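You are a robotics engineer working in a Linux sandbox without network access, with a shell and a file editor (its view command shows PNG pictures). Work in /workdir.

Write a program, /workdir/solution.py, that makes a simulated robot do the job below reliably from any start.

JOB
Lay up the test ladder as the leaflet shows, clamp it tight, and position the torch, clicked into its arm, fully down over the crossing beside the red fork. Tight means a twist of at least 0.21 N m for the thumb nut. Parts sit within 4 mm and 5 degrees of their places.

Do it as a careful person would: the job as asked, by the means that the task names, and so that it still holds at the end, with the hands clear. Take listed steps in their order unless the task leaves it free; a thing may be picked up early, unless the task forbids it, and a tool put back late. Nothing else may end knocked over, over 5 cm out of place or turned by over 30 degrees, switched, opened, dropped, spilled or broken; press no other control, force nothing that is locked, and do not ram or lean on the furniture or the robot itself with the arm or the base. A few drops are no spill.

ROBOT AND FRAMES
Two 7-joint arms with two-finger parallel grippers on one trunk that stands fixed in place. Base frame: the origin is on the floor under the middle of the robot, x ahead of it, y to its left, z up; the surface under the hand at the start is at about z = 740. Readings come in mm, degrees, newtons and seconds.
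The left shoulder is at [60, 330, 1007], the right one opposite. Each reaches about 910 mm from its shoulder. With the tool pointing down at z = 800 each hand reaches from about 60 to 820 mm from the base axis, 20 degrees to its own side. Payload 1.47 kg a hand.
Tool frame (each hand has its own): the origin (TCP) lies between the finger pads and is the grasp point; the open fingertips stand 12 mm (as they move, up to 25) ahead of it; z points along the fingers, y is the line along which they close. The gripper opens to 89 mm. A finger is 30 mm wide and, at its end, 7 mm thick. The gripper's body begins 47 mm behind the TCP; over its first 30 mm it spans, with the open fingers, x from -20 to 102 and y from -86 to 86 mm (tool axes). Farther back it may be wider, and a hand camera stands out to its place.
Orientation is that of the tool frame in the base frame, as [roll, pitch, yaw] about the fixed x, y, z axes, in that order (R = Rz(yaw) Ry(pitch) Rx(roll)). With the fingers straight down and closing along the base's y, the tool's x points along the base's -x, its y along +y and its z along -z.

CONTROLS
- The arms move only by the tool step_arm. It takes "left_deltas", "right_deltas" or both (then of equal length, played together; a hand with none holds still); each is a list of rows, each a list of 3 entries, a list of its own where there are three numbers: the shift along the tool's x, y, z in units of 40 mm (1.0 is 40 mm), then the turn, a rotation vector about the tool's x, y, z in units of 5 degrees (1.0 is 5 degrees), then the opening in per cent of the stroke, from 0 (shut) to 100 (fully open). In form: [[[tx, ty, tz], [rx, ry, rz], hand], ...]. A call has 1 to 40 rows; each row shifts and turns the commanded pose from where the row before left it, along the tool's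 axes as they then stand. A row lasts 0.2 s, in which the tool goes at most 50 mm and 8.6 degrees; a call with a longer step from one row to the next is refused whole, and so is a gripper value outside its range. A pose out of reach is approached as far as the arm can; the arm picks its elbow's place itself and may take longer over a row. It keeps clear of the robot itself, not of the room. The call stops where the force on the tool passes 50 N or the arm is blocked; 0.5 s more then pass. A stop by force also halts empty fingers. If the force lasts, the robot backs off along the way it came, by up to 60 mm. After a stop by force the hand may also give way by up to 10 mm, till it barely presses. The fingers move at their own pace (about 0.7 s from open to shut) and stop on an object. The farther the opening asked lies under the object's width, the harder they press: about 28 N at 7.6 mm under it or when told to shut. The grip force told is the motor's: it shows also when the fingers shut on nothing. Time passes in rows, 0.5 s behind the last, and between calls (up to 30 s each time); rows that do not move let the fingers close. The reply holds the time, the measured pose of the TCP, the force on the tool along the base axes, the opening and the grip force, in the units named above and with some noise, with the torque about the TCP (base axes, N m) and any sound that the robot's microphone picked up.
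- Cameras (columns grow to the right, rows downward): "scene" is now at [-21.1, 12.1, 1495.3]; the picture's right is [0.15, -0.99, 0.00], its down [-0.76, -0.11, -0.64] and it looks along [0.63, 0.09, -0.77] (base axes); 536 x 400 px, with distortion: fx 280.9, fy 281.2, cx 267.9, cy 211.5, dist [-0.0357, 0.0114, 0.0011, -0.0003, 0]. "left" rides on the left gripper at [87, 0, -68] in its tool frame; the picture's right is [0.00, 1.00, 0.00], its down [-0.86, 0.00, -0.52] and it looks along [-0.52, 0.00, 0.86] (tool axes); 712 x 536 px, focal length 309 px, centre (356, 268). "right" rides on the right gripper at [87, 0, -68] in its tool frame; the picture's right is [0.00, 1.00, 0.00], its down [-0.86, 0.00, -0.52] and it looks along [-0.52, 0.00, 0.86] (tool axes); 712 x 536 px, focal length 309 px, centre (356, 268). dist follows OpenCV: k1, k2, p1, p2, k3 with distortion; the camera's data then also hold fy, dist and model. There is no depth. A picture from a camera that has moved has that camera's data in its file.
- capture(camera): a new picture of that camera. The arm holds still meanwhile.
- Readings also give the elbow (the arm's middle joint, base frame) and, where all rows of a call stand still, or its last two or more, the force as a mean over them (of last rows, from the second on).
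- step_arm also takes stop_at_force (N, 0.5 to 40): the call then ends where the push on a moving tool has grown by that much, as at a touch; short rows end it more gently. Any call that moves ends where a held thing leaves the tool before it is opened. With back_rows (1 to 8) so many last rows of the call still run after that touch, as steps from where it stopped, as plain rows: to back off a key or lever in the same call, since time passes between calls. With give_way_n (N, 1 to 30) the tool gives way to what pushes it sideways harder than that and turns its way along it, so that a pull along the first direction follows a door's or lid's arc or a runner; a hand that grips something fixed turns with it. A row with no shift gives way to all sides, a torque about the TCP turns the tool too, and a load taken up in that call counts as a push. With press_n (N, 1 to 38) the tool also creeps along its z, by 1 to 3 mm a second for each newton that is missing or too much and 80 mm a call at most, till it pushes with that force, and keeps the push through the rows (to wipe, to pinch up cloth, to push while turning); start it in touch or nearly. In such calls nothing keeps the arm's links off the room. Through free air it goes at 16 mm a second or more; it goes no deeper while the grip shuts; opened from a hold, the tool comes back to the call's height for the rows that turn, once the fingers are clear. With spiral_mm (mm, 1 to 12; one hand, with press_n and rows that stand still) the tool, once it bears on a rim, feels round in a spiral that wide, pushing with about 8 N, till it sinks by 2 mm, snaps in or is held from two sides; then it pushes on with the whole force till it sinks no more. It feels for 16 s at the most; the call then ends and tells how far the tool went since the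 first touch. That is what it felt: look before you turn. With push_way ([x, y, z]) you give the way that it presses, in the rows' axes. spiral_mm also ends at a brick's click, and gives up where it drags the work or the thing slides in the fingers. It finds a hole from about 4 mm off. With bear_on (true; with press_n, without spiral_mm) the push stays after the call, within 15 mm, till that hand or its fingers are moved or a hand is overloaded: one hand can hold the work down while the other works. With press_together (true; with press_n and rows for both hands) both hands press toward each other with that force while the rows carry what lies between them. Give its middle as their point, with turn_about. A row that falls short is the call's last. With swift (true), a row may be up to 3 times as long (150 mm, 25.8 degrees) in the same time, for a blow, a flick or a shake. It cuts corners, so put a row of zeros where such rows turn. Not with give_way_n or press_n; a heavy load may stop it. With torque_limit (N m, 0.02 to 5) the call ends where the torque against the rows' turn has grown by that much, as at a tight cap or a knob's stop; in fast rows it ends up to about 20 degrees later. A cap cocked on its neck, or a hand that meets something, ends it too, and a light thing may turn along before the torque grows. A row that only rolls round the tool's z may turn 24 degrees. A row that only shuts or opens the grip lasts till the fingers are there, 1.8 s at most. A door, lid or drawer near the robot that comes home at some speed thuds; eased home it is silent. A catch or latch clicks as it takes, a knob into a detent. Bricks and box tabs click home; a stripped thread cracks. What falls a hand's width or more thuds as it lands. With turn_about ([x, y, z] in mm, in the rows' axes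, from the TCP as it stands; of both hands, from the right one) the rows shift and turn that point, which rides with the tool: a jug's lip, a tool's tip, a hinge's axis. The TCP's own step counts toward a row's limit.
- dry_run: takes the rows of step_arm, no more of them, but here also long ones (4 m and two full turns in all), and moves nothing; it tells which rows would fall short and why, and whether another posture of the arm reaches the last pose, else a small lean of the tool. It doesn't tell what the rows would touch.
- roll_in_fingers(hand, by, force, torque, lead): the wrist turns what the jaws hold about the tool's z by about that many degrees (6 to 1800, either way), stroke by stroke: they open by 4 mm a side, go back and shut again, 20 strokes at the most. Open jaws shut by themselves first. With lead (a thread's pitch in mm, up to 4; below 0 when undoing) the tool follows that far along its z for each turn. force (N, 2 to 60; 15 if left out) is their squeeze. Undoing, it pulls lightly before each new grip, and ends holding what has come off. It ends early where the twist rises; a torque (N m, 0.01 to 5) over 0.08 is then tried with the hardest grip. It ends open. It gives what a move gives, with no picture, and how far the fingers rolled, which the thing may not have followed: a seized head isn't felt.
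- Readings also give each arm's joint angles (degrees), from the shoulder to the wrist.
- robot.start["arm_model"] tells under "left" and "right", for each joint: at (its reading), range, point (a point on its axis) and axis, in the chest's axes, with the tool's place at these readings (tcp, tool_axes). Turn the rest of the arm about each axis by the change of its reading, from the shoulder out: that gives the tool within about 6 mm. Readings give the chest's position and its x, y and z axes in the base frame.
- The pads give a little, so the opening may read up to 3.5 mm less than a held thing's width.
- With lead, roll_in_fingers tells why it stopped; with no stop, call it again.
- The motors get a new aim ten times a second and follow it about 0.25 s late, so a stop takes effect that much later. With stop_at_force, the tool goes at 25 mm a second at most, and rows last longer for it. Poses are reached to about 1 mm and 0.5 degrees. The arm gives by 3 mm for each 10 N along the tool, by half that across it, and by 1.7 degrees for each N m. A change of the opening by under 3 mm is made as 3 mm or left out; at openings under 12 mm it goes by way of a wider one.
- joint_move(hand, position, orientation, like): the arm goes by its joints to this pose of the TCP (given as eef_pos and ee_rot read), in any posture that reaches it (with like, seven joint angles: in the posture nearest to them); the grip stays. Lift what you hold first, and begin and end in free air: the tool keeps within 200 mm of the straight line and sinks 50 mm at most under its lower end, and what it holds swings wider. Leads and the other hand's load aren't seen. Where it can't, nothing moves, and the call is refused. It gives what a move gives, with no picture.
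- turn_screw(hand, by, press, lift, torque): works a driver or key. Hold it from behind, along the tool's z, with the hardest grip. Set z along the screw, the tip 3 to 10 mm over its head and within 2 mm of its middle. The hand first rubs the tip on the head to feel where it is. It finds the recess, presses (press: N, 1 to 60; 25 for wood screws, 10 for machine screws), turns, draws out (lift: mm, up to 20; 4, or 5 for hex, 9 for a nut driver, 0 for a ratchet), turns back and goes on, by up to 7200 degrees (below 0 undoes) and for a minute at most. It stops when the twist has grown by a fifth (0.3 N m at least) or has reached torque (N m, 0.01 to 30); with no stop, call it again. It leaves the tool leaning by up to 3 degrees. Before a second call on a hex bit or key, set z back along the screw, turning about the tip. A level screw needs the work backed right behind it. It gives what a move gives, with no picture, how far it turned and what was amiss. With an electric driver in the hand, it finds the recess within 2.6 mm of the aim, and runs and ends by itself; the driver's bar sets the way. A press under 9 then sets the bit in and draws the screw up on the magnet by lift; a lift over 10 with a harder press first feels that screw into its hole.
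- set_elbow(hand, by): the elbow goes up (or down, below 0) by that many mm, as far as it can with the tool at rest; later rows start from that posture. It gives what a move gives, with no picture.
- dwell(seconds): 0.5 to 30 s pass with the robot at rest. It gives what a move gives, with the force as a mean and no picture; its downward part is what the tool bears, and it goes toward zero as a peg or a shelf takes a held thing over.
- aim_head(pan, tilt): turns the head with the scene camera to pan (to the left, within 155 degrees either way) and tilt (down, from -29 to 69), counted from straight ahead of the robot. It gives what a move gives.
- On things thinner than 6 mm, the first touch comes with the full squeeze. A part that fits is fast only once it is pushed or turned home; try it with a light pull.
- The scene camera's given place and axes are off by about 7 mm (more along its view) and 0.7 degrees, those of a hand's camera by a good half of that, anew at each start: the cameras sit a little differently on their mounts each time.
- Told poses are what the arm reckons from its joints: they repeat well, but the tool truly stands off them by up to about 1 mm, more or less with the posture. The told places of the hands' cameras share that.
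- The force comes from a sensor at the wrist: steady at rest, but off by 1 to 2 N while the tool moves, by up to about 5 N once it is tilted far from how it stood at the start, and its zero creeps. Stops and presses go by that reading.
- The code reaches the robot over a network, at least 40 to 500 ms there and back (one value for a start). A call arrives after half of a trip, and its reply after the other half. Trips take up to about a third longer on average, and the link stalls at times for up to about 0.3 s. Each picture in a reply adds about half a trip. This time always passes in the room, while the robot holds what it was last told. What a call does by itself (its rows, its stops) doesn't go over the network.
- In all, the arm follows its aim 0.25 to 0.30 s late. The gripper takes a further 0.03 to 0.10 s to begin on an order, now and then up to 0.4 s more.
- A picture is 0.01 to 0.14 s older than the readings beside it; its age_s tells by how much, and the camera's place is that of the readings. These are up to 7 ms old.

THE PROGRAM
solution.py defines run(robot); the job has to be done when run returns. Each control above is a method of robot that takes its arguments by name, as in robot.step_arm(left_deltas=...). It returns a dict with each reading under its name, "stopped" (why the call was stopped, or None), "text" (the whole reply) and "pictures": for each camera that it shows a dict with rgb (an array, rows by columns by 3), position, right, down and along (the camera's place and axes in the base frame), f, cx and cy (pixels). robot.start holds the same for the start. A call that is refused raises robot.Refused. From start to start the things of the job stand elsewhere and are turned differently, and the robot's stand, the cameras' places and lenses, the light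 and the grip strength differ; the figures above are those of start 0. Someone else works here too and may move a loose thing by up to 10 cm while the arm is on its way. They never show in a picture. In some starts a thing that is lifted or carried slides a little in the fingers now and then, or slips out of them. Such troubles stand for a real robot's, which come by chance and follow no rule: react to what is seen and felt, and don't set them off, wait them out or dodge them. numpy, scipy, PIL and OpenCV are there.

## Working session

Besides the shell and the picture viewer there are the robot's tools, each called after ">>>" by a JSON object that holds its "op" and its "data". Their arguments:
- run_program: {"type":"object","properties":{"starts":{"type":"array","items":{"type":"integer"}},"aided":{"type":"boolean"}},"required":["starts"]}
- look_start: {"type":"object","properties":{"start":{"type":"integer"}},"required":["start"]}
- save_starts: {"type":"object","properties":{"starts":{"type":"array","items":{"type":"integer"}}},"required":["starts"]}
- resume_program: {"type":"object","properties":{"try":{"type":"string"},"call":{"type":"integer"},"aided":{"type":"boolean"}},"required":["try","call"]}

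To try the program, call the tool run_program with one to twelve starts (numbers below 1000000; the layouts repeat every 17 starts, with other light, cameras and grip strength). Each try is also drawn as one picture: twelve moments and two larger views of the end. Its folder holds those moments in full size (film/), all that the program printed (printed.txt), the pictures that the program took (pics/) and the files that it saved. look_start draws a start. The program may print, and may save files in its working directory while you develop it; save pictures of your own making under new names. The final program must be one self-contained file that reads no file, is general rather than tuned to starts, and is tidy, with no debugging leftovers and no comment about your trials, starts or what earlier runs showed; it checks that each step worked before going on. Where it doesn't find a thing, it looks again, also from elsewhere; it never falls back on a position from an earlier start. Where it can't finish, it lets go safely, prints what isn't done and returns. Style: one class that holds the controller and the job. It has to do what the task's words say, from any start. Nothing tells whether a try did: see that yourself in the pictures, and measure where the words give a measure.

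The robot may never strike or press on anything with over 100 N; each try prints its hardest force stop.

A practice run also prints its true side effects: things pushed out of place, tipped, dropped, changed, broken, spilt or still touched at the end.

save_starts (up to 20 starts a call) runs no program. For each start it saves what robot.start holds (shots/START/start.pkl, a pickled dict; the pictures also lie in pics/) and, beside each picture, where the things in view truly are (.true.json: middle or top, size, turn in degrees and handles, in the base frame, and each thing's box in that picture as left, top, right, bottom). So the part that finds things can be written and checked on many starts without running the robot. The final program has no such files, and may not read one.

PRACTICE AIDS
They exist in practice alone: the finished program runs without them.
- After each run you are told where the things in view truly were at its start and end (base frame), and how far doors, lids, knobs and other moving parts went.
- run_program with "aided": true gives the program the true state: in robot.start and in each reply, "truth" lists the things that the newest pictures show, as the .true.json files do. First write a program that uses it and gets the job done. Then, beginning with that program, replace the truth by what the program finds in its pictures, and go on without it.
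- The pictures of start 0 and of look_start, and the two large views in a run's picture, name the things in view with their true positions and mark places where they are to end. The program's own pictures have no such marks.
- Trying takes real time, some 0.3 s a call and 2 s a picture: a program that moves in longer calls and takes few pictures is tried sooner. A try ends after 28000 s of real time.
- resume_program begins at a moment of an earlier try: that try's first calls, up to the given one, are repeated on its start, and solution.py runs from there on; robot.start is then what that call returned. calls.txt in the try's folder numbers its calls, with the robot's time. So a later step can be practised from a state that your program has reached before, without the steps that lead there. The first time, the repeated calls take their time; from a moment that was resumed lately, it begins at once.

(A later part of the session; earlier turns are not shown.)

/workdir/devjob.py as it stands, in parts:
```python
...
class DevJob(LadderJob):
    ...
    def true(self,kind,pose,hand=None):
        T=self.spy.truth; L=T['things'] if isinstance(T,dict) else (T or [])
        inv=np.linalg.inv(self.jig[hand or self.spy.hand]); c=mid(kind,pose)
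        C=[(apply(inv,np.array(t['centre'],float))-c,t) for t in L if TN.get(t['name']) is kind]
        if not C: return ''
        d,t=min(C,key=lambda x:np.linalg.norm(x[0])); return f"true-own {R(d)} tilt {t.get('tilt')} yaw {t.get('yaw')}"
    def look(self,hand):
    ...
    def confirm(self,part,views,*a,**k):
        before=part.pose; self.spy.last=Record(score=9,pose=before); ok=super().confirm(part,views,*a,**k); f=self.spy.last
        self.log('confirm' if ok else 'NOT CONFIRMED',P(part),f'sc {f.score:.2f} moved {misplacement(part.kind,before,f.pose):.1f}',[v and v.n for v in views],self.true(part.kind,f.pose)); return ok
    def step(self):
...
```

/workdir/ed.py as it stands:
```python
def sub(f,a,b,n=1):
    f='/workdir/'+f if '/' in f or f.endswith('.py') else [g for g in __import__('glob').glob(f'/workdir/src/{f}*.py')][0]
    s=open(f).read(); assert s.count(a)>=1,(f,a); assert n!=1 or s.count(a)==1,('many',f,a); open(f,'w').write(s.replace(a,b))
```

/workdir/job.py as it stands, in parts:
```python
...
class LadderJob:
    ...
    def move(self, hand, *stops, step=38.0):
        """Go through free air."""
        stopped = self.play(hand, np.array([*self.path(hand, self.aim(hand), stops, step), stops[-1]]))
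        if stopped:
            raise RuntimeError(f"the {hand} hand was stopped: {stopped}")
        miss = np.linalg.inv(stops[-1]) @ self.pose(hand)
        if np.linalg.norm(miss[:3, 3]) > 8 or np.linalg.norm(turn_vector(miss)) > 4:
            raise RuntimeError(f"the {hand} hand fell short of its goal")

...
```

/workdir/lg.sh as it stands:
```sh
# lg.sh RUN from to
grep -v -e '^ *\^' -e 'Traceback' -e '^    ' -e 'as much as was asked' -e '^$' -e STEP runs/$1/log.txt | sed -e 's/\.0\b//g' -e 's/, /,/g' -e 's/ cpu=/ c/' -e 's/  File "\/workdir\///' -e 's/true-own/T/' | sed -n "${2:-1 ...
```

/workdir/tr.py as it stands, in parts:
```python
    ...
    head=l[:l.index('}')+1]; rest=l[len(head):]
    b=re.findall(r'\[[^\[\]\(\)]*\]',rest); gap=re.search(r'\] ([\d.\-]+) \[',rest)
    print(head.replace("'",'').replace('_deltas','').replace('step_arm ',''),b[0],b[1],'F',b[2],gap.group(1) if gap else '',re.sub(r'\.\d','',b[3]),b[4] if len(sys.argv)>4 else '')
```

```bash
cd /workdir; cat > an.py <<'E'
"""Anomalies of runs: an.py RUN..."""
import sys,re,glob
for run in sys.argv[1:]:
  for d in sorted(glob.glob(f'runs/{run}*/log.txt'),key=lambda f:int(re.search(r'start(\d+)',f).group(1))):
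    L=open(d).read().split('\n'); print('==',d.split('/')[1],L[-2][:60]); last=''; prev=None; first=True
    for l in L:
        l=re.sub(r'\.0\b','',l).replace(', ',',').replace('true-own','T'); l=re.sub(r' t=\d+ cpu=\d+','',l)
        if ' PLAN ' in l: last=l; continue
        bad=l.startswith(('RuntimeError','Refused')) or 'Error' in l[:30] or 'NOT CONF' in l or 'EASED' in l or ('detect' in l and (not first or 'missing {}' not in l))
        if 'detect' in l and first: l=l[:22]+l[l.index('missing'):]; first=False
        m=re.search(r'T \[(.*?)\] tilt (\d+)',l)
        if m and (max(abs(float(x)) for x in m.group(1).split(','))>3.2): bad=True
        m=re.search(r'sc ([\d.]+)',l)
        if m and float(m.group(1))<.58: bad=True
        if bad:
            key=re.sub(r'[\d.\-]+','',l)
            if key==prev and 'Error' in l: continue
            prev=key
            if last: print('  ',last[:130].replace('PLAN ','')); last=''
            print('     ',l.replace('RuntimeError: ','! ')[:135])
E
python3 an.py 024 | head -120
```

```text
== 024_start0 [341 t=622 cpu=84] END ['strap[-4.0, 282.0, 757.0]z[1.0, 0.0
   [155] pin[99,-141,763]z[0,-0,1]->[-0,-115,767] r C22 [t24 g26 c6] [t24 g24 c5 d0]
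      [174] EASED 0.10618981878349132
   [180] pin[109,36,758]z[0.74,-0.17,0.65]->[-58,-101,767] l C60 [t9 g26 c4] [t54 g24 c37 d7]
      [199] EASED 2.4159667913620524
      [205] NOT CONFIRMED pin[-58,-101,767]z[0,0,1]S sc 0.36 moved 4.3 [202,205] T [1.6,2.3,0.3] tilt 90 yaw 140
      [213] detect 2 views: pin[-57,-95,767]z[-0.64,-0.77,0.02]0.89 missing {}
   [257] long bar[5,447,747]z[-0.98,0.2,0]->[29,0,767] l C33 [t0 g28 c6] [t0 g19 c22 d0]
          raise RuntimeError(f"the {hand} hand was stopped: {stopped}")
      ! the left hand was stopped: stopped in row 15 (left hand): the held thing left the tool; the commanded pose is now the measured one
      [279] detect 2 views: missing {'long bar': 1}
      [285] detect 4 views: long bar[32,270,771]z[-1,-0.02,0.04]0.76 missing {}
   [328] short bar[-4,340,759]z[1,0,-0]->[-61,0,767] l C28 [t0 g28 c2] [t0 g19 c26 d0]
      [334] NOT CONFIRMED short bar[-4,340,759]z[1,0,-0] sc -0.00 moved 76.2 [331,334] T [-58.3,-64.3,-5.3] tilt 0 yaw 0
      [340] detect 2 views: short bar[-22,264,758]z[1,0.07,0.03]0.68 missing {}
          raise RuntimeError(f"no {kind.name} can be moved")
      ! no short bar can be moved
          raise RuntimeError(f"no {kind.name} can be moved")
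      ! no short bar can be moved
          raise RuntimeError(f"no {kind.name} can be moved")
      ! no short bar can be moved
          raise RuntimeError(f"no {kind.name} can be moved")
      ! no short bar can be moved
          raise RuntimeError(f"no {kind.name} can be moved")
      ! no short bar can be moved
== 024_start2 [441 t=783 cpu=84] END ['strap[-5.0, 283.0, 757.0]z[1.0, 0.0
   [238] rung[35,-405,756]z[0.01,-1,-0]->[-35,129,778] r C20 [t0 g22 c3] [t30 g18 c8 d0]
      [262] EASED 0.4703526357543524
      [268] confirm rung[-34,127,782]z[0.97,0.25,0.03] sc 0.71 moved 8 [265,268] T [-2.8,1,-4] tilt 45 yaw 106
   [313] rung[157,-299,744]z[0.21,-0.98,0]->[-18,44,778] r C37 [t28 g22 c9] [t28 g18 c9 d0]
          raise RuntimeError(f"there is no clear way for a {part.kind.name}")
      ! there is no clear way for a rung
   [410] rung[157,-299,744]z[0.21,-0.98,-0]->[-35,-129,778] r C49 [t28 g22 c7] [t28 g18 c17 d3]
          raise RuntimeError(f"there is no clear way for a {part.kind.name}")
      ! there is no clear way for a rung
   [416] rung[157,-299,744]z[0.21,-0.98,-0]->[-35,-129,778] r C80 [t15 g22 c28] [t21 g12 c32 d6]
          raise RuntimeError(f"there is no clear way for a {part.kind.name}")
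      ! there is no clear way for a rung
   [422] rung[157,-299,744]z[0.21,-0.98,0]->[-35,-129,778] r C83 [t28 g22 c31] [t28 g12 c30 d3]
          raise RuntimeError(f"there is no clear way for a {part.kind.name}")
      ! there is no clear way for a rung
   [428] rung[157,-299,744]z[0.21,-0.98,-0]->[-35,-129,778] r C123 [t28 g22 c56] [t28 g18 c42 d0]
          raise RuntimeError(f"there is no clear way for a {part.kind.name}")
      ! there is no clear way for a rung
   [434] rung[157,-299,744]z[0.21,-0.98,0]->[-35,-129,778] r C174 [t28 g22 c81] [t28 g12 c69 d0]
          raise RuntimeError(f"there is no clear way for a {part.kind.name}")
      ! there is no clear way for a rung
== 024_start4 [521 t=922 cpu=81] END ['torch[140.0, -144.0, 840.0]z[0.0, -
   [438] strap[-4,282,757]z[1,-0,-0]->[-16,0,787] l C3 [t0 g36 c2] [t0 g33 c1 d0]
      [471] confirm rung[-29,129,791]z[0.96,0.29,-0.06] sc 0.73 moved 18.4 [462,465] T [-5.7,1.1,-13.8] tilt 13 yaw 106
      [471] confirm rung[-16,-52,805]z[0.98,-0.05,-0.17] sc 0.60 moved 41.9 [468] T [-3,8,-27.6] tilt 0 yaw 84
      [471] confirm strap[-15,-1,787]z[-0,-1,-0.02] sc 0.55 moved 7.9 [468,465] T [-1,0.9,1.2] tilt 0 yaw -90
   [471] rung[-16,-52,805]z[0.98,-0.05,-0.17] ASIDE->[-92,-520,744] r C97 [t11 g22 c6] [t15 g18 c5 d0]
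          raise RuntimeError(f"the {hand} hand has no clear way")
      ! the right hand has no clear way
   [478] rung[-16,-52,805]z[0.98,-0.05,-0.17] ASIDE->[-92,-520,744] r C89 [t25 g22 c7] [t15 g18 c4 d0]
      [486] confirm rung[-18,-46,790]z[0.98,-0.04,-0.22] sc 0.63 moved 20.7 [482,486] T [-1.3,2.3,-12.1] tilt 0 yaw 84
          raise RuntimeError(f"the {hand} hand has no clear way")
      ! the right hand has no clear way
   [487] rung[-29,129,791]z[0.96,0.29,-0.06] ASIDE->[-92,-520,744] r C107 [t25 g22 c13] [t28 g18 c7 d0]
          raise RuntimeError(f"the {hand} hand has no clear way")
      ! the right hand has no clear way
   [494] rung[-29,129,791]z[0.96,0.29,-0.06] ASIDE->[-92,-520,744] r C106 [t13 g22 c13] [t15 g18 c5 d-0]
          raise RuntimeError(f"the {hand} hand has no clear way")
      ! the right hand has no clear way
   [501] rung[-29,129,791]z[0.96,0.29,-0.06] ASIDE->[-76,-480,744] r C107 [t35 g22 c8] [t15 g12 c10 d0]
          raise RuntimeError(f"the {hand} hand has no clear way")
      ! the right hand has no clear way
   [511] rung[-29,129,791]z[0.96,0.29,-0.06] ASIDE->[-92,-520,744] r C110 [t6 g22 c5] [t5 g18 c13 d0]
          raise RuntimeError(f"the {hand} hand has no clear way")
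      ! the right hand has no clear way
== 024_start5 [694 t=1490 cpu=101] END []
   [200] long bar[15,434,759]z[-0.96,-0.27,0.03]->[29,0,767] l C29 [t14 g28 c5] [t0 g19 c24 d0]
      [218] EASED 0.17942994297561654
   [297] rung[163,-373,744]z[0.34,-0.94,-0]->[-18,44,778] r C24 [t5 g22 c4] [t0 g18 c2 d0]
          raise RuntimeError(f"there is no clear way for a {part.kind.name}")
      ! there is no clear way for a rung
   [306] rung[163,-373,744]z[0.34,-0.94,0]->[-18,44,778] r C11 [t0 g22 c0] [t0 g18 c0 d0]
          raise RuntimeError(f"there is no clear way for a {part.kind.name}")
      ! there is no clear way for a rung
   [314] rung[163,-373,744]z[0.34,-0.94,-0]->[-18,44,778] r C16 [t0 g22 c0] [t0 g18 c1 d0]
          raise RuntimeError(f"there is no clear way for a {part.kind.name}")
      ! there is no clear way for a rung
   [320] rung[163,-373,744]z[0.34,-0.94,-0]->[-18,44,778] r C19 [t15 g22 c3] [t15 g18 c3 d0]
          raise RuntimeError(f"there is no clear way for a {part.kind.name}")
      ! there is no clear way for a rung
   [326] rung[163,-373,744]z[0.34,-0.94,0]->[-18,44,778] r C28 [t15 g22 c8] [t15 g18 c3 d0]
      [349] NOT CONFIRMED rung[-18,44,778]z[1,0.1,0]S sc 0.24 moved 9.9 [346,349] T [-9.3,-0.7,-1.4] tilt 0 yaw -85
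      [356] detect 2 views: rung[-18,43,778]z[1,0.1,-0]S0.87 missing {}
   [492] nut[-173,-54,749]z[0,0,1]->[-46,163,808] l C23 [t16 g35 c17] [t16 g39 c4 d0]
      [510] EASED -0.5301268481188117
   [516] nut[-173,-101,751]z[0.07,0.02,1]->[-46,-163,808] l C4 [t4 g42 c4] [t0 g39 c0 d0]
      [533] EASED -0.12431399766546747
          raise RuntimeError("the stand could not be set")
      ! the stand could not be set
   [652] torch[139,-149,837]z[-0,-0,1]->[19,-97,901] l C1 [t0 g44 c1] [t0 g38 c0 d0]
      [658] confirm torch[139,-150,840]z[0.04,-0,1] sc 0.54 moved 4.3 [655,658] 
      [669] EASED 0.6123610428422808
      [681] NOT CONFIRMED torch[17,-102,864]z[-0.01,0,1] sc 0.42 moved 8.4 [678,681] 
      [687] detect 2 views: missing {'torch': 1}
      [693] detect 4 views: missing {'torch': 1}
== 024_start7 [274 t=474 cpu=107] END ['strap[-4.0, 282.0, 757.0]z[1.0, -0
      [88] detect 26 views: missing {'pin': 1}
   [130] pin[-169,-6,763]z[0,-0,1]->[-0,115,767] r C7 [t12 g26 c3] [t12 g24 c3 d0]
      [148] EASED -0.31443209849339837
   [154] pin[152,-287,763]z[0,-0,1]->[-58,101,767] r C46 [t48 g26 c17] [t48 g24 c12 d0]
          raise RuntimeError(f"the {hand} hand has no clear way")
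      ! the right hand has no clear way
   [199] pin[151,-287,763]z[0,0,1]->[-58,-101,767] r C63 [t48 g26 c24] [t48 g24 c15 d0]
      [273] detect 16 views: pin[-167,-72,753]z[0.26,-0.1,0.96]0.75 missing {}
          raise RuntimeError(f"no {kind.name} can be moved")
      ! no pin can be moved
          raise RuntimeError(f"no {kind.name} can be moved")
      ! no pin can be moved
          raise RuntimeError(f"no {kind.name} can be moved")
      ! no pin can be moved
          raise RuntimeError(f"no {kind.name} can be moved")
      ! no pin can be moved
          raise RuntimeError(f"no {kind.name} can be moved")
      ! no pin can be moved
```

```bash
cd /workdir; python3 - <<'E'
from ed import sub
sub('an.py',"""        if ' PLAN ' in l: last=l; continue""","""        if l.startswith(' '): continue
        if ' PLAN ' in l: last=l; continue""")
E
python3 an.py 024_start9 024_start10 024_start12 | cut -c1-140| head -90; sh lg.sh 024_start5 | grep -v job.py | tail -n 52 | cut -c1-150
```

```text
== 024_start9 [213 t=377 cpu=77] END ['strap[-4.0, 282.0, 757.0]z[1.0, -0.
   [65] nut[8,-153,769]z[0,0,1] ASIDE->[116,-440,748] l C62 [t16 g42 c5] [t16 g39 c3 d0]
      ! a grip missed
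   [77] nut[8,-154,769]z[0,-0,1] ASIDE->[116,-440,748] l C86 [t16 g42 c29] [t16 g39 c3 d0]
      [83] NOT CONFIRMED nut[8,-154,769]z[0,-0,1] sc 0.03 moved 0 [80,83] T [-38.3,49.4,-0.6] tilt 0 yaw 35
      [89] detect 2 views: nut[-30,-105,769]z[0,-0,1]0.76 missing {}
   [197] pin[146,-247,763]z[0,0,1]->[-0,-115,767] l C78 [t36 g26 c43] [t36 g24 c20 d0]
      ! the left hand has no clear way
== 024_start10 [550 t=923 cpu=88] END ['torch[139.0, -147.0, 841.0]z[0.04, 
   [112] nut[-30,86,769]z[-0,-0,1] ASIDE->[-172,-140,748] r C62 [t8 g42 c2] [t8 g39 c4 d0]
      [118] NOT CONFIRMED nut[-30,86,769]z[-0,-0,1] sc 0.51 moved 0.2 [115,118] T [-20.5,-82,-1.6] tilt 0 yaw 149
      [125] detect 2 views: nut[-50,3,768]z[-0,-0,1]0.74 missing {}
   [325] rung[125,-387,744]z[0.03,1,0]->[-18,44,778] r C20 [t0 g22 c3] [t0 g18 c2 d0]
      ! there is no clear way for a rung
   [469] strap[-4,282,757]z[1,-0,-0]->[-16,0,787] l C3 [t0 g36 c1] [t0 g33 c2 d0]
      [502] confirm long bar[29,4,770]z[0,-1,0.05] sc 0.75 moved 16.6 [499,493] T [0.2,-4.8,-3.7] tilt 0 yaw -90
      [502] confirm rung[-27,131,780]z[0.97,0.25,0.02] sc 0.66 moved 8.9 [502,496,493] T [-7.1,-2.4,-2] tilt 0 yaw 106
      [502] confirm rung[-23,87,786]z[0.98,0.19,-0.05] sc 0.73 moved 11.2 [496,493] T [-2,-0.5,-7.4] tilt 0 yaw 101
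      [502] confirm rung[-16,-51,805]z[0.99,-0.04,-0.15] sc 0.61 moved 40.5 [499] T [-3.9,8.9,-26.2] tilt 0 yaw 84
   [502] rung[-16,-51,805]z[0.99,-0.04,-0.15] ASIDE->[-92,-520,744] r C97 [t12 g22 c6] [t15 g18 c5 d0]
      [510] NOT CONFIRMED rung[-16,-51,805]z[0.99,-0.04,-0.15] sc 0.26 moved 21.9 [507,510] T [8.6,6,-22.4] tilt 0 yaw 84
      [517] detect 2 views: rung[-18,-43,780]z[1,-0.1,0]S0.86 missing {}
   [517] rung[-23,87,786]z[0.98,0.19,-0.05] ASIDE->[-76,-480,744] r C112 [t35 g22 c10] [t15 g12 c10 d0]
      [524] confirm rung[-22,80,790]z[0.98,0.17,0.04] sc 0.69 moved 14.3 [521,524] T [-3.8,7.9,-13.1] tilt 0 yaw 101
      ! a grip missed
   [542] strap[-15,-0,785]z[-0,-1,-0]S ASIDE->[164,-440,745] r C81 [t0 g36 c1] [t0 g33 c0 d0]
      ! there is no clear way for a strap
== 024_start12 [1438 t=2592 cpu=247] END ['nut[-166.0, -38.0, 749.0]z[0.0, 
   [89] nut[15,14,769]z[0,0,1] ASIDE->[-172,20,748] r C55 [t0 g42 c1] [t0 g39 c1 d0]
      ! the right hand was stopped: stopped in row 5 (right hand): the held thing left the tool; the commanded pose is now the measured one
      [111] detect 2 views: nut[9,29,768]z[0,0,1]0.93 missing {}
   [153] pin[110,18,763]z[-0,0,1]->[-58,101,767] l C2 [t0 g26 c0] [t0 g24 c1 d0]
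      [170] EASED 0.4119957291939045
   [218] long bar[77,430,760]z[-1,0.08,-0]->[29,0,767] l C32 [t24 g28 c8] [t0 g19 c24 d0]
      [225] confirm long bar[69,430,760]z[-1,0.1,-0] sc 0.77 moved 8.1 [222,225] T [8.6,0.1,0.6] tilt 23 yaw 175
      [233] in hand T [0,6.3,1.2] tilt 1 yaw -89 gap 14.4 x [0.01,1,0]
      [240] EASED -0.13402948332020514
      [246] confirm long bar[29,-3,766]z[0,-1,0]S sc 0.89 moved 3.3 [243,246] T [-0.7,4,1.2] tilt 0 yaw -89
   [246] short bar[-4,340,761]z[1,-0,0]->[-61,0,767] l C30 [t3 g28 c3] [t0 g19 c27 d0]
      [264] EASED -0.3441716129041197
   [404] rung[113,-417,744]z[0.33,0.95,0]->[-18,-44,778] r C8 [t0 g22 c0] [t0 g18 c1 d0]
      [440] NOT CONFIRMED long bar[29,-3,766]z[0,-1,0]S sc 0.45 moved 14.8 [440,433] T [-3.8,2.5,4] tilt 0 yaw -89
      [440] NOT CONFIRMED rung[-35,-130,778]z[0.96,-0.28,0]S sc 0.36 moved 23.3 [437] T [0.8,3.2,9.7] tilt 0 yaw 74
      [454] detect 4 views: long bar[29,-2,767]z[0,-1,-0]S0.93 rung[-35,-130,777]z[0.96,-0.28,-0]S0.87 missing {}
   [454] strap[-5,282,757]z[1,0,-0]->[-16,0,787] l C10 [t0 g36 c2] [t0 g33 c0 d0]
      [489] confirm rung[-35,128,790]z[0.96,0.28,0.01] sc 0.79 moved 12.8 [479,482] T [-0.5,2.2,-12] tilt 0 yaw 106
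      [489] NOT CONFIRMED rung[-18,43,779]z[1,0.1,-0]S sc 0.40 moved 35.1 [479,482,489] T [34.7,3.9,-2.2] tilt 0 yaw 95
      [489] NOT CONFIRMED rung[-18,-44,778]z[1,-0.1,-0]S sc 0.50 moved 22.1 [489] T [4,-2.5,-15.2] tilt 180 yaw -96
      [489] confirm long bar[28,-2,767]z[0,-1,0]S sc 0.86 moved 1.2 [489,479] T [0.8,3.6,-0.8] tilt 0 yaw -89
      [489] confirm rung[-35,-132,771]z[0.96,-0.27,0.09] sc 0.58 moved 14.2 [486] T [0.7,3,6.8] tilt 0 yaw 74
      [489] NOT CONFIRMED strap[-16,-0,787]z[0,-1,0]S sc 0.45 moved 14.3 [489,482] T [0.2,0.5,3] tilt 0 yaw -90
      [509] detect 6 views: strap[-17,-1,787]z[-0,-1,-0]S0.84 rung[-18,44,778]z[1,0.1,-0]S0.85 rung[-18,-44,778]z[1,-0.09,-0]S0.76 missing {
   [509] rung[-35,128,790]z[0.96,0.28,0.01]->[-35,129,778] r C46 [t30 g22 c8] [t31 g18 c16 d3]
      [515] NOT CONFIRMED rung[-35,128,790]z[0.96,0.28,0.01] sc 0.50 moved 17.3 [512,515] T [3.8,2.9,-3.3] tilt 0 yaw 106
      [523] detect 2 views: rung[-35,130,778]z[0.96,0.28,-0]S0.93 missing {}
   [544] rung[-35,-132,771]z[0.96,-0.27,0.09]->[-35,-129,778] l C22 [t11 g15 c19] [t10 g18 c4 d0]
      [550] confirm rung[-34,-131,773]z[0.95,-0.3,-0.09] sc 0.67 moved 17.4 [547,550] T [-1.3,1.1,5.2] tilt 0 yaw 74
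      [558] in hand T [-2.2,0.4,4.7] tilt 8 yaw 74 gap 8 x [0.96,-0.28,0]
      [579] confirm long bar[29,-2,767]z[0,-1,0]S sc 0.94 moved 0.7 [568,579,571] T [0.6,4.1,-0.7] tilt 0 yaw -89
   [579] strap[-60,421,745]z[0,-1,0]->[-16,0,787] l C11 [t0 g36 c3] [t0 g33 c0 d0]
      [617] confirm long bar[29,-2,767]z[0,-1,0]S sc 0.93 moved 0.7 [617,607] T [0.5,3.6,-0.2] tilt 0 yaw -89
      [617] NOT CONFIRMED rung[-18,44,778]z[1,0.1,-0]S sc 0.36 moved 35.7 [607,610,617] T [35.2,3.9,-3] tilt 0 yaw 95
      [617] confirm rung[-25,-40,792]z[0.99,-0.06,0.14] sc 0.58 moved 26.5 [617] T [6.8,-2.9,-14.3] tilt 180 yaw -96
      [617] confirm rung[-35,128,790]z[0.96,0.28,0.01] sc 0.78 moved 13 [607,610] T [-0.4,2.3,-12.4] tilt 0 yaw 106
      [617] confirm rung[-36,-133,769]z[0.96,-0.28,0.02] sc 0.58 moved 10.4 [614] T [-0,3.6,8.8] tilt 0 yaw 74
      [617] NOT CONFIRMED strap[-16,1,787]z[0,-1,0]S sc 0.47 moved 14.5 [617,610] T [0.1,0.8,3] tilt 0 yaw -90
      [630] detect 4 views: strap[-16,-1,787]z[-0,-1,-0]S0.79 rung[-18,44,779]z[1,0.1,0]S0.84 missing {}
   [652] rung[-35,128,790]z[0.96,0.28,0.01]->[-35,129,778] l C37 [t21 g22 c6] [t21 g12 c21 d3]
      [658] confirm rung[-40,130,782]z[0.96,0.26,-0.03] sc 0.66 moved 12.3 [655,658] T [3.8,-0.8,-3.7] tilt 0 yaw 106
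      [666] in hand T [4.7,0.8,-12.5] tilt 10 yaw 106 gap 8 x [0.86,0.22,-0.47]
      [673] EASED -0.10522709657777796
      [679] NOT CONFIRMED rung[-35,129,778]z[0.96,0.28,0]S sc 0.49 moved 8.5 [676,679] T [-1.8,0.9,1] tilt 0 yaw 107
      [685] detect 2 views: rung[-35,129,779]z[0.96,0.28,0]S0.74 missing {}
   [685] strap[-16,-1,787]z[-0,-1,-0]S ASIDE->[-60,420,745] l C84 [t12 g36 c4] [t12 g33 c3 d0]
      [691] NOT CONFIRMED strap[-16,-1,787]z[-0,-1,-0]S sc 0.25 moved 24 [688,691] T [2.5,-0.8,7.9] tilt 39 yaw -87
      [697] detect 2 views: strap[-23,6,797]z[0.07,-1,-0.05]0.62 missing {}
   [720] rung[-36,-133,769]z[0.96,-0.28,0.02]->[-35,-129,778] l C28 [t15 g15 c18] [t0 g18 c3 d0]
      [754] confirm long bar[29,-2,767]z[0,-1,0]S sc 0.94 moved 0.6 [744,754,747] T [0.6,4.1,-0.6] tilt 0 yaw -89
   [754] strap[-58,420,745]z[0.01,-1,-0]->[-16,0,787] l C11 [t0 g36 c2] [t0 g33 c0 d0]
      [793] NOT CONFIRMED rung[-18,44,778]z[1,0.1,0]S sc 0.35 moved 24.6 [782,785,793] T [24,2.9,-3] tilt 0 yaw 95
      [793] confirm rung[-20,-42,787]z[0.99,-0.05,0.13] sc 0.61 moved 20 [793] T [1,-1.5,-9.1] tilt 180 yaw -96
      [793] confirm rung[-33,127,788]z[0.96,0.26,0.1] sc 0.81 moved 17.7 [785,782] T [-2.1,1.5,-10.5] tilt 0 yaw 107
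      [793] confirm strap[-16,-1,788]z[0.01,-1,-0.02] sc 0.55 moved 8.7 [793,785] T [0.1,0.9,1.3] tilt 0 yaw -90
      [800] detect 2 views: rung[-18,44,778]z[1,0.1,0]S0.86 missing {}
   [800] rung[-33,127,788]z[0.96,0.26,0.1] ASIDE->[-92,320,744] l C89 [t10 g22 c3] [t15 g18 c4 d-0]
      ! a grip missed
   [833] rung[-20,-42,787]z[0.99,-0.05,0.13]->[-18,-44,778] l C6 [t8 g22 c4] [t0 g18 c2 d0]
      [868] confirm long bar[29,-3,767]z[0,-1,0]S sc 0.94 moved 1.6 [857,868,860] T [0.2,4.7,-0.2] tilt 0 yaw -89
   [868] strap[-61,420,745]z[0.01,-1,-0]->[-16,0,787] l C11 [t0 g36 c3] [t0 g33 c0 d0]
      [905] confirm long bar[29,-2,767]z[0,-1,0]S sc 0.93 moved 1.1 [905,894] T [0.5,3.8,-0.1] tilt 0 yaw -89
[504 t=850 c88] took nut[-173,-54,749]z[-0,-0,1]->[-46,163,808] l C21 [t8 g35 c18] [t8 g39 c2 d0] gap 29
[507 t=853 c88] in hand T [0.5,0.3,-0.5] tilt 0 yaw 104 gap 29 x [0.58,-0.8,-0.13]
[509 t=857 c88] lowered 5.3 F [-0.8,0.2,-0.1]
[510 t=864 c88]    step_arm stopped: stopped in row 4 (left hand): it sank and bears again,or is held from two sides; the commanded pose is now the me
[510 t=864 c88] pressed 9 [-44,159.1,830.9] [0.7,-1.8,-0.9]
[510 t=864 c88] EASED -0.5301268481188117
[516 t=872 c89] confirm nut[-47,163,808]z[0,0,1]S sc 0.81 moved 0.3 [513,516] T [-0.1,0.1,-0.3] tilt 0 yaw 92
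[516 t=872 c89] PLAN nut[-173,-101,751]z[0.07,0.02,1]->[-46,-163,808] l C4 [t4 g42 c4] [t0 g39 c0 d0]
[522 t=879 c89] confirm nut[-172,-101,749]z[0,-0,1] sc 0.81 moved 3.8 [519,522] T [-0.7,-0,-0.7] tilt 0 yaw 5
[527 t=892 c89] took nut[-172,-101,749]z[0,-0,1]->[-46,-163,808] l C8 [t8 g42 c5] [t8 g39 c2 d0] gap 29
[530 t=898 c90] in hand T [1.4,-0.1,0.4] tilt 0 yaw -152 gap 29 x [-0.98,-0.16,-0.14]
[532 t=902 c90] lowered 5.3 F [0,0.2,0]
[533 t=907 c90]    step_arm stopped: stopped in row 4 (left hand): it sank and bears again,or is held from two sides; the commanded pose is now the me
[533 t=907 c90] pressed 9 [-51.3,-163.7,831.6] [0.1,0,-0.2]
[533 t=907 c90] EASED -0.12431399766546747
[539 t=914 c90] confirm nut[-46,-163,808]z[-0,-0,1]S sc 0.78 moved 0.5 [536,539] T [-0.2,0.2,-0.7] tilt 0 yaw -151
[539 t=914 c90] TIGHTEN nut[-47,163,808]z[0,0,1]S
[546 t=1091 c91]    roll_in_fingers stopped: the twist at the wrist rose to the torque asked for heard: None
[552 t=1100 c91] confirm nut[-47,163,801]z[-0,-0,1]S sc 0.81 moved 1 [549,552] T [-0.2,0.1,-1] tilt 0 yaw 77
[552 t=1100 c91] TIGHTEN nut[-46,-163,808]z[-0,-0,1]S
[561 t=1272 c92]    roll_in_fingers stopped: the twist at the wrist rose to the torque asked for heard: None
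[567 t=1280 c92] confirm nut[-46,-163,801]z[-0,-0,1]S sc 0.84 moved 1.2 [564,567] T [-0.4,0.4,-1.6] tilt 0 yaw -177
[573 t=1286 c93] DRAG from [0,0] [89.17073356 62.1627723 ] 38 -12
[581 t=1313 c93] dragged left [88.5,59.5]
[587 t=1318 c93] DRAG from [88.5,59.5] [89.17073356 62.1627723 ] 38 -12
[594 t=1331 c93] dragged left [88.8,60.5]
[600 t=1337 c93] DRAG from [88.8,60.5] [89.17073356 62.1627723 ] 38 -12
[607 t=1350 c93] dragged left [88.9,60.4]
[613 t=1355 c94] DRAG from [88.9,60.4] [89.17073356 62.1627723 ] 38 -12
[620 t=1368 c94] dragged left [88.9,60.4]
RuntimeError: the stand could not be set
[626 t=1374 c94] DRAG from [88.9,60.4] [89.17073356 62.1627723 ] 38 -12
[633 t=1387 c94] dragged left [88.9,60.4]
[639 t=1392 c94] DRAG from [88.9,60.4] [89.17073356 62.1627723 ] 38 -12
[646 t=1406 c94] dragged left [89,60.9]
[652 t=1411 c95] PLAN torch[139,-149,837]z[-0,-0,1]->[19,-97,901] l C1 [t0 g44 c1] [t0 g38 c0 d0]
[658 t=1416 c95] confirm torch[139,-150,840]z[0.04,-0,1] sc 0.54 moved 4.3 [655,658] 
[663 t=1428 c95] took torch[139,-150,840]z[0.04,-0,1]->[19,-97,901] l C5 [t2 g44 c5] [t0 g38 c0 d0] gap 28.7
[666 t=1431 c95] in hand  gap 28.7 x [-0.49,-0.87,0]
[668 t=1438 c95] lowered 4.8 F [0.2,0,-1.9]
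[669 t=1455 c95] pressed 9 [16.9,-101.9,957.9] [1.2,0.3,4.6]
[669 t=1455 c95] EASED 0.6123610428422808
[670 t=1457 c95] pressed 7 [16.7,-101.9,957.6] [1,0.2,4.4]
[671 t=1458 c95] pressed 12 [16.7,-102.1,955.9] [-0.3,0.9,8.5]
[672 t=1460 c95] pressed 18 [17,-102.2,947.2] [-0.5,1.3,8.3]
[673 t=1461 c95] pressed 25 [16.7,-102.2,931.1] [-0.4,-0.1,8.8]
[674 t=1463 c95]    step_arm stopped: None heard: snap
[674 t=1463 c95] pressed 25 [17,-102,920.5] [-1.3,2.2,15.9]
[681 t=1471 c96] NOT CONFIRMED torch[17,-102,864]z[-0.01,0,1] sc 0.42 moved 8.4 [678,681] 
[687 t=1475 c98] detect 2 views: missing {'torch': 1}
[693 t=1482 c101] detect 4 views: missing {'torch': 1}
[694 t=1490 c101] END []
```

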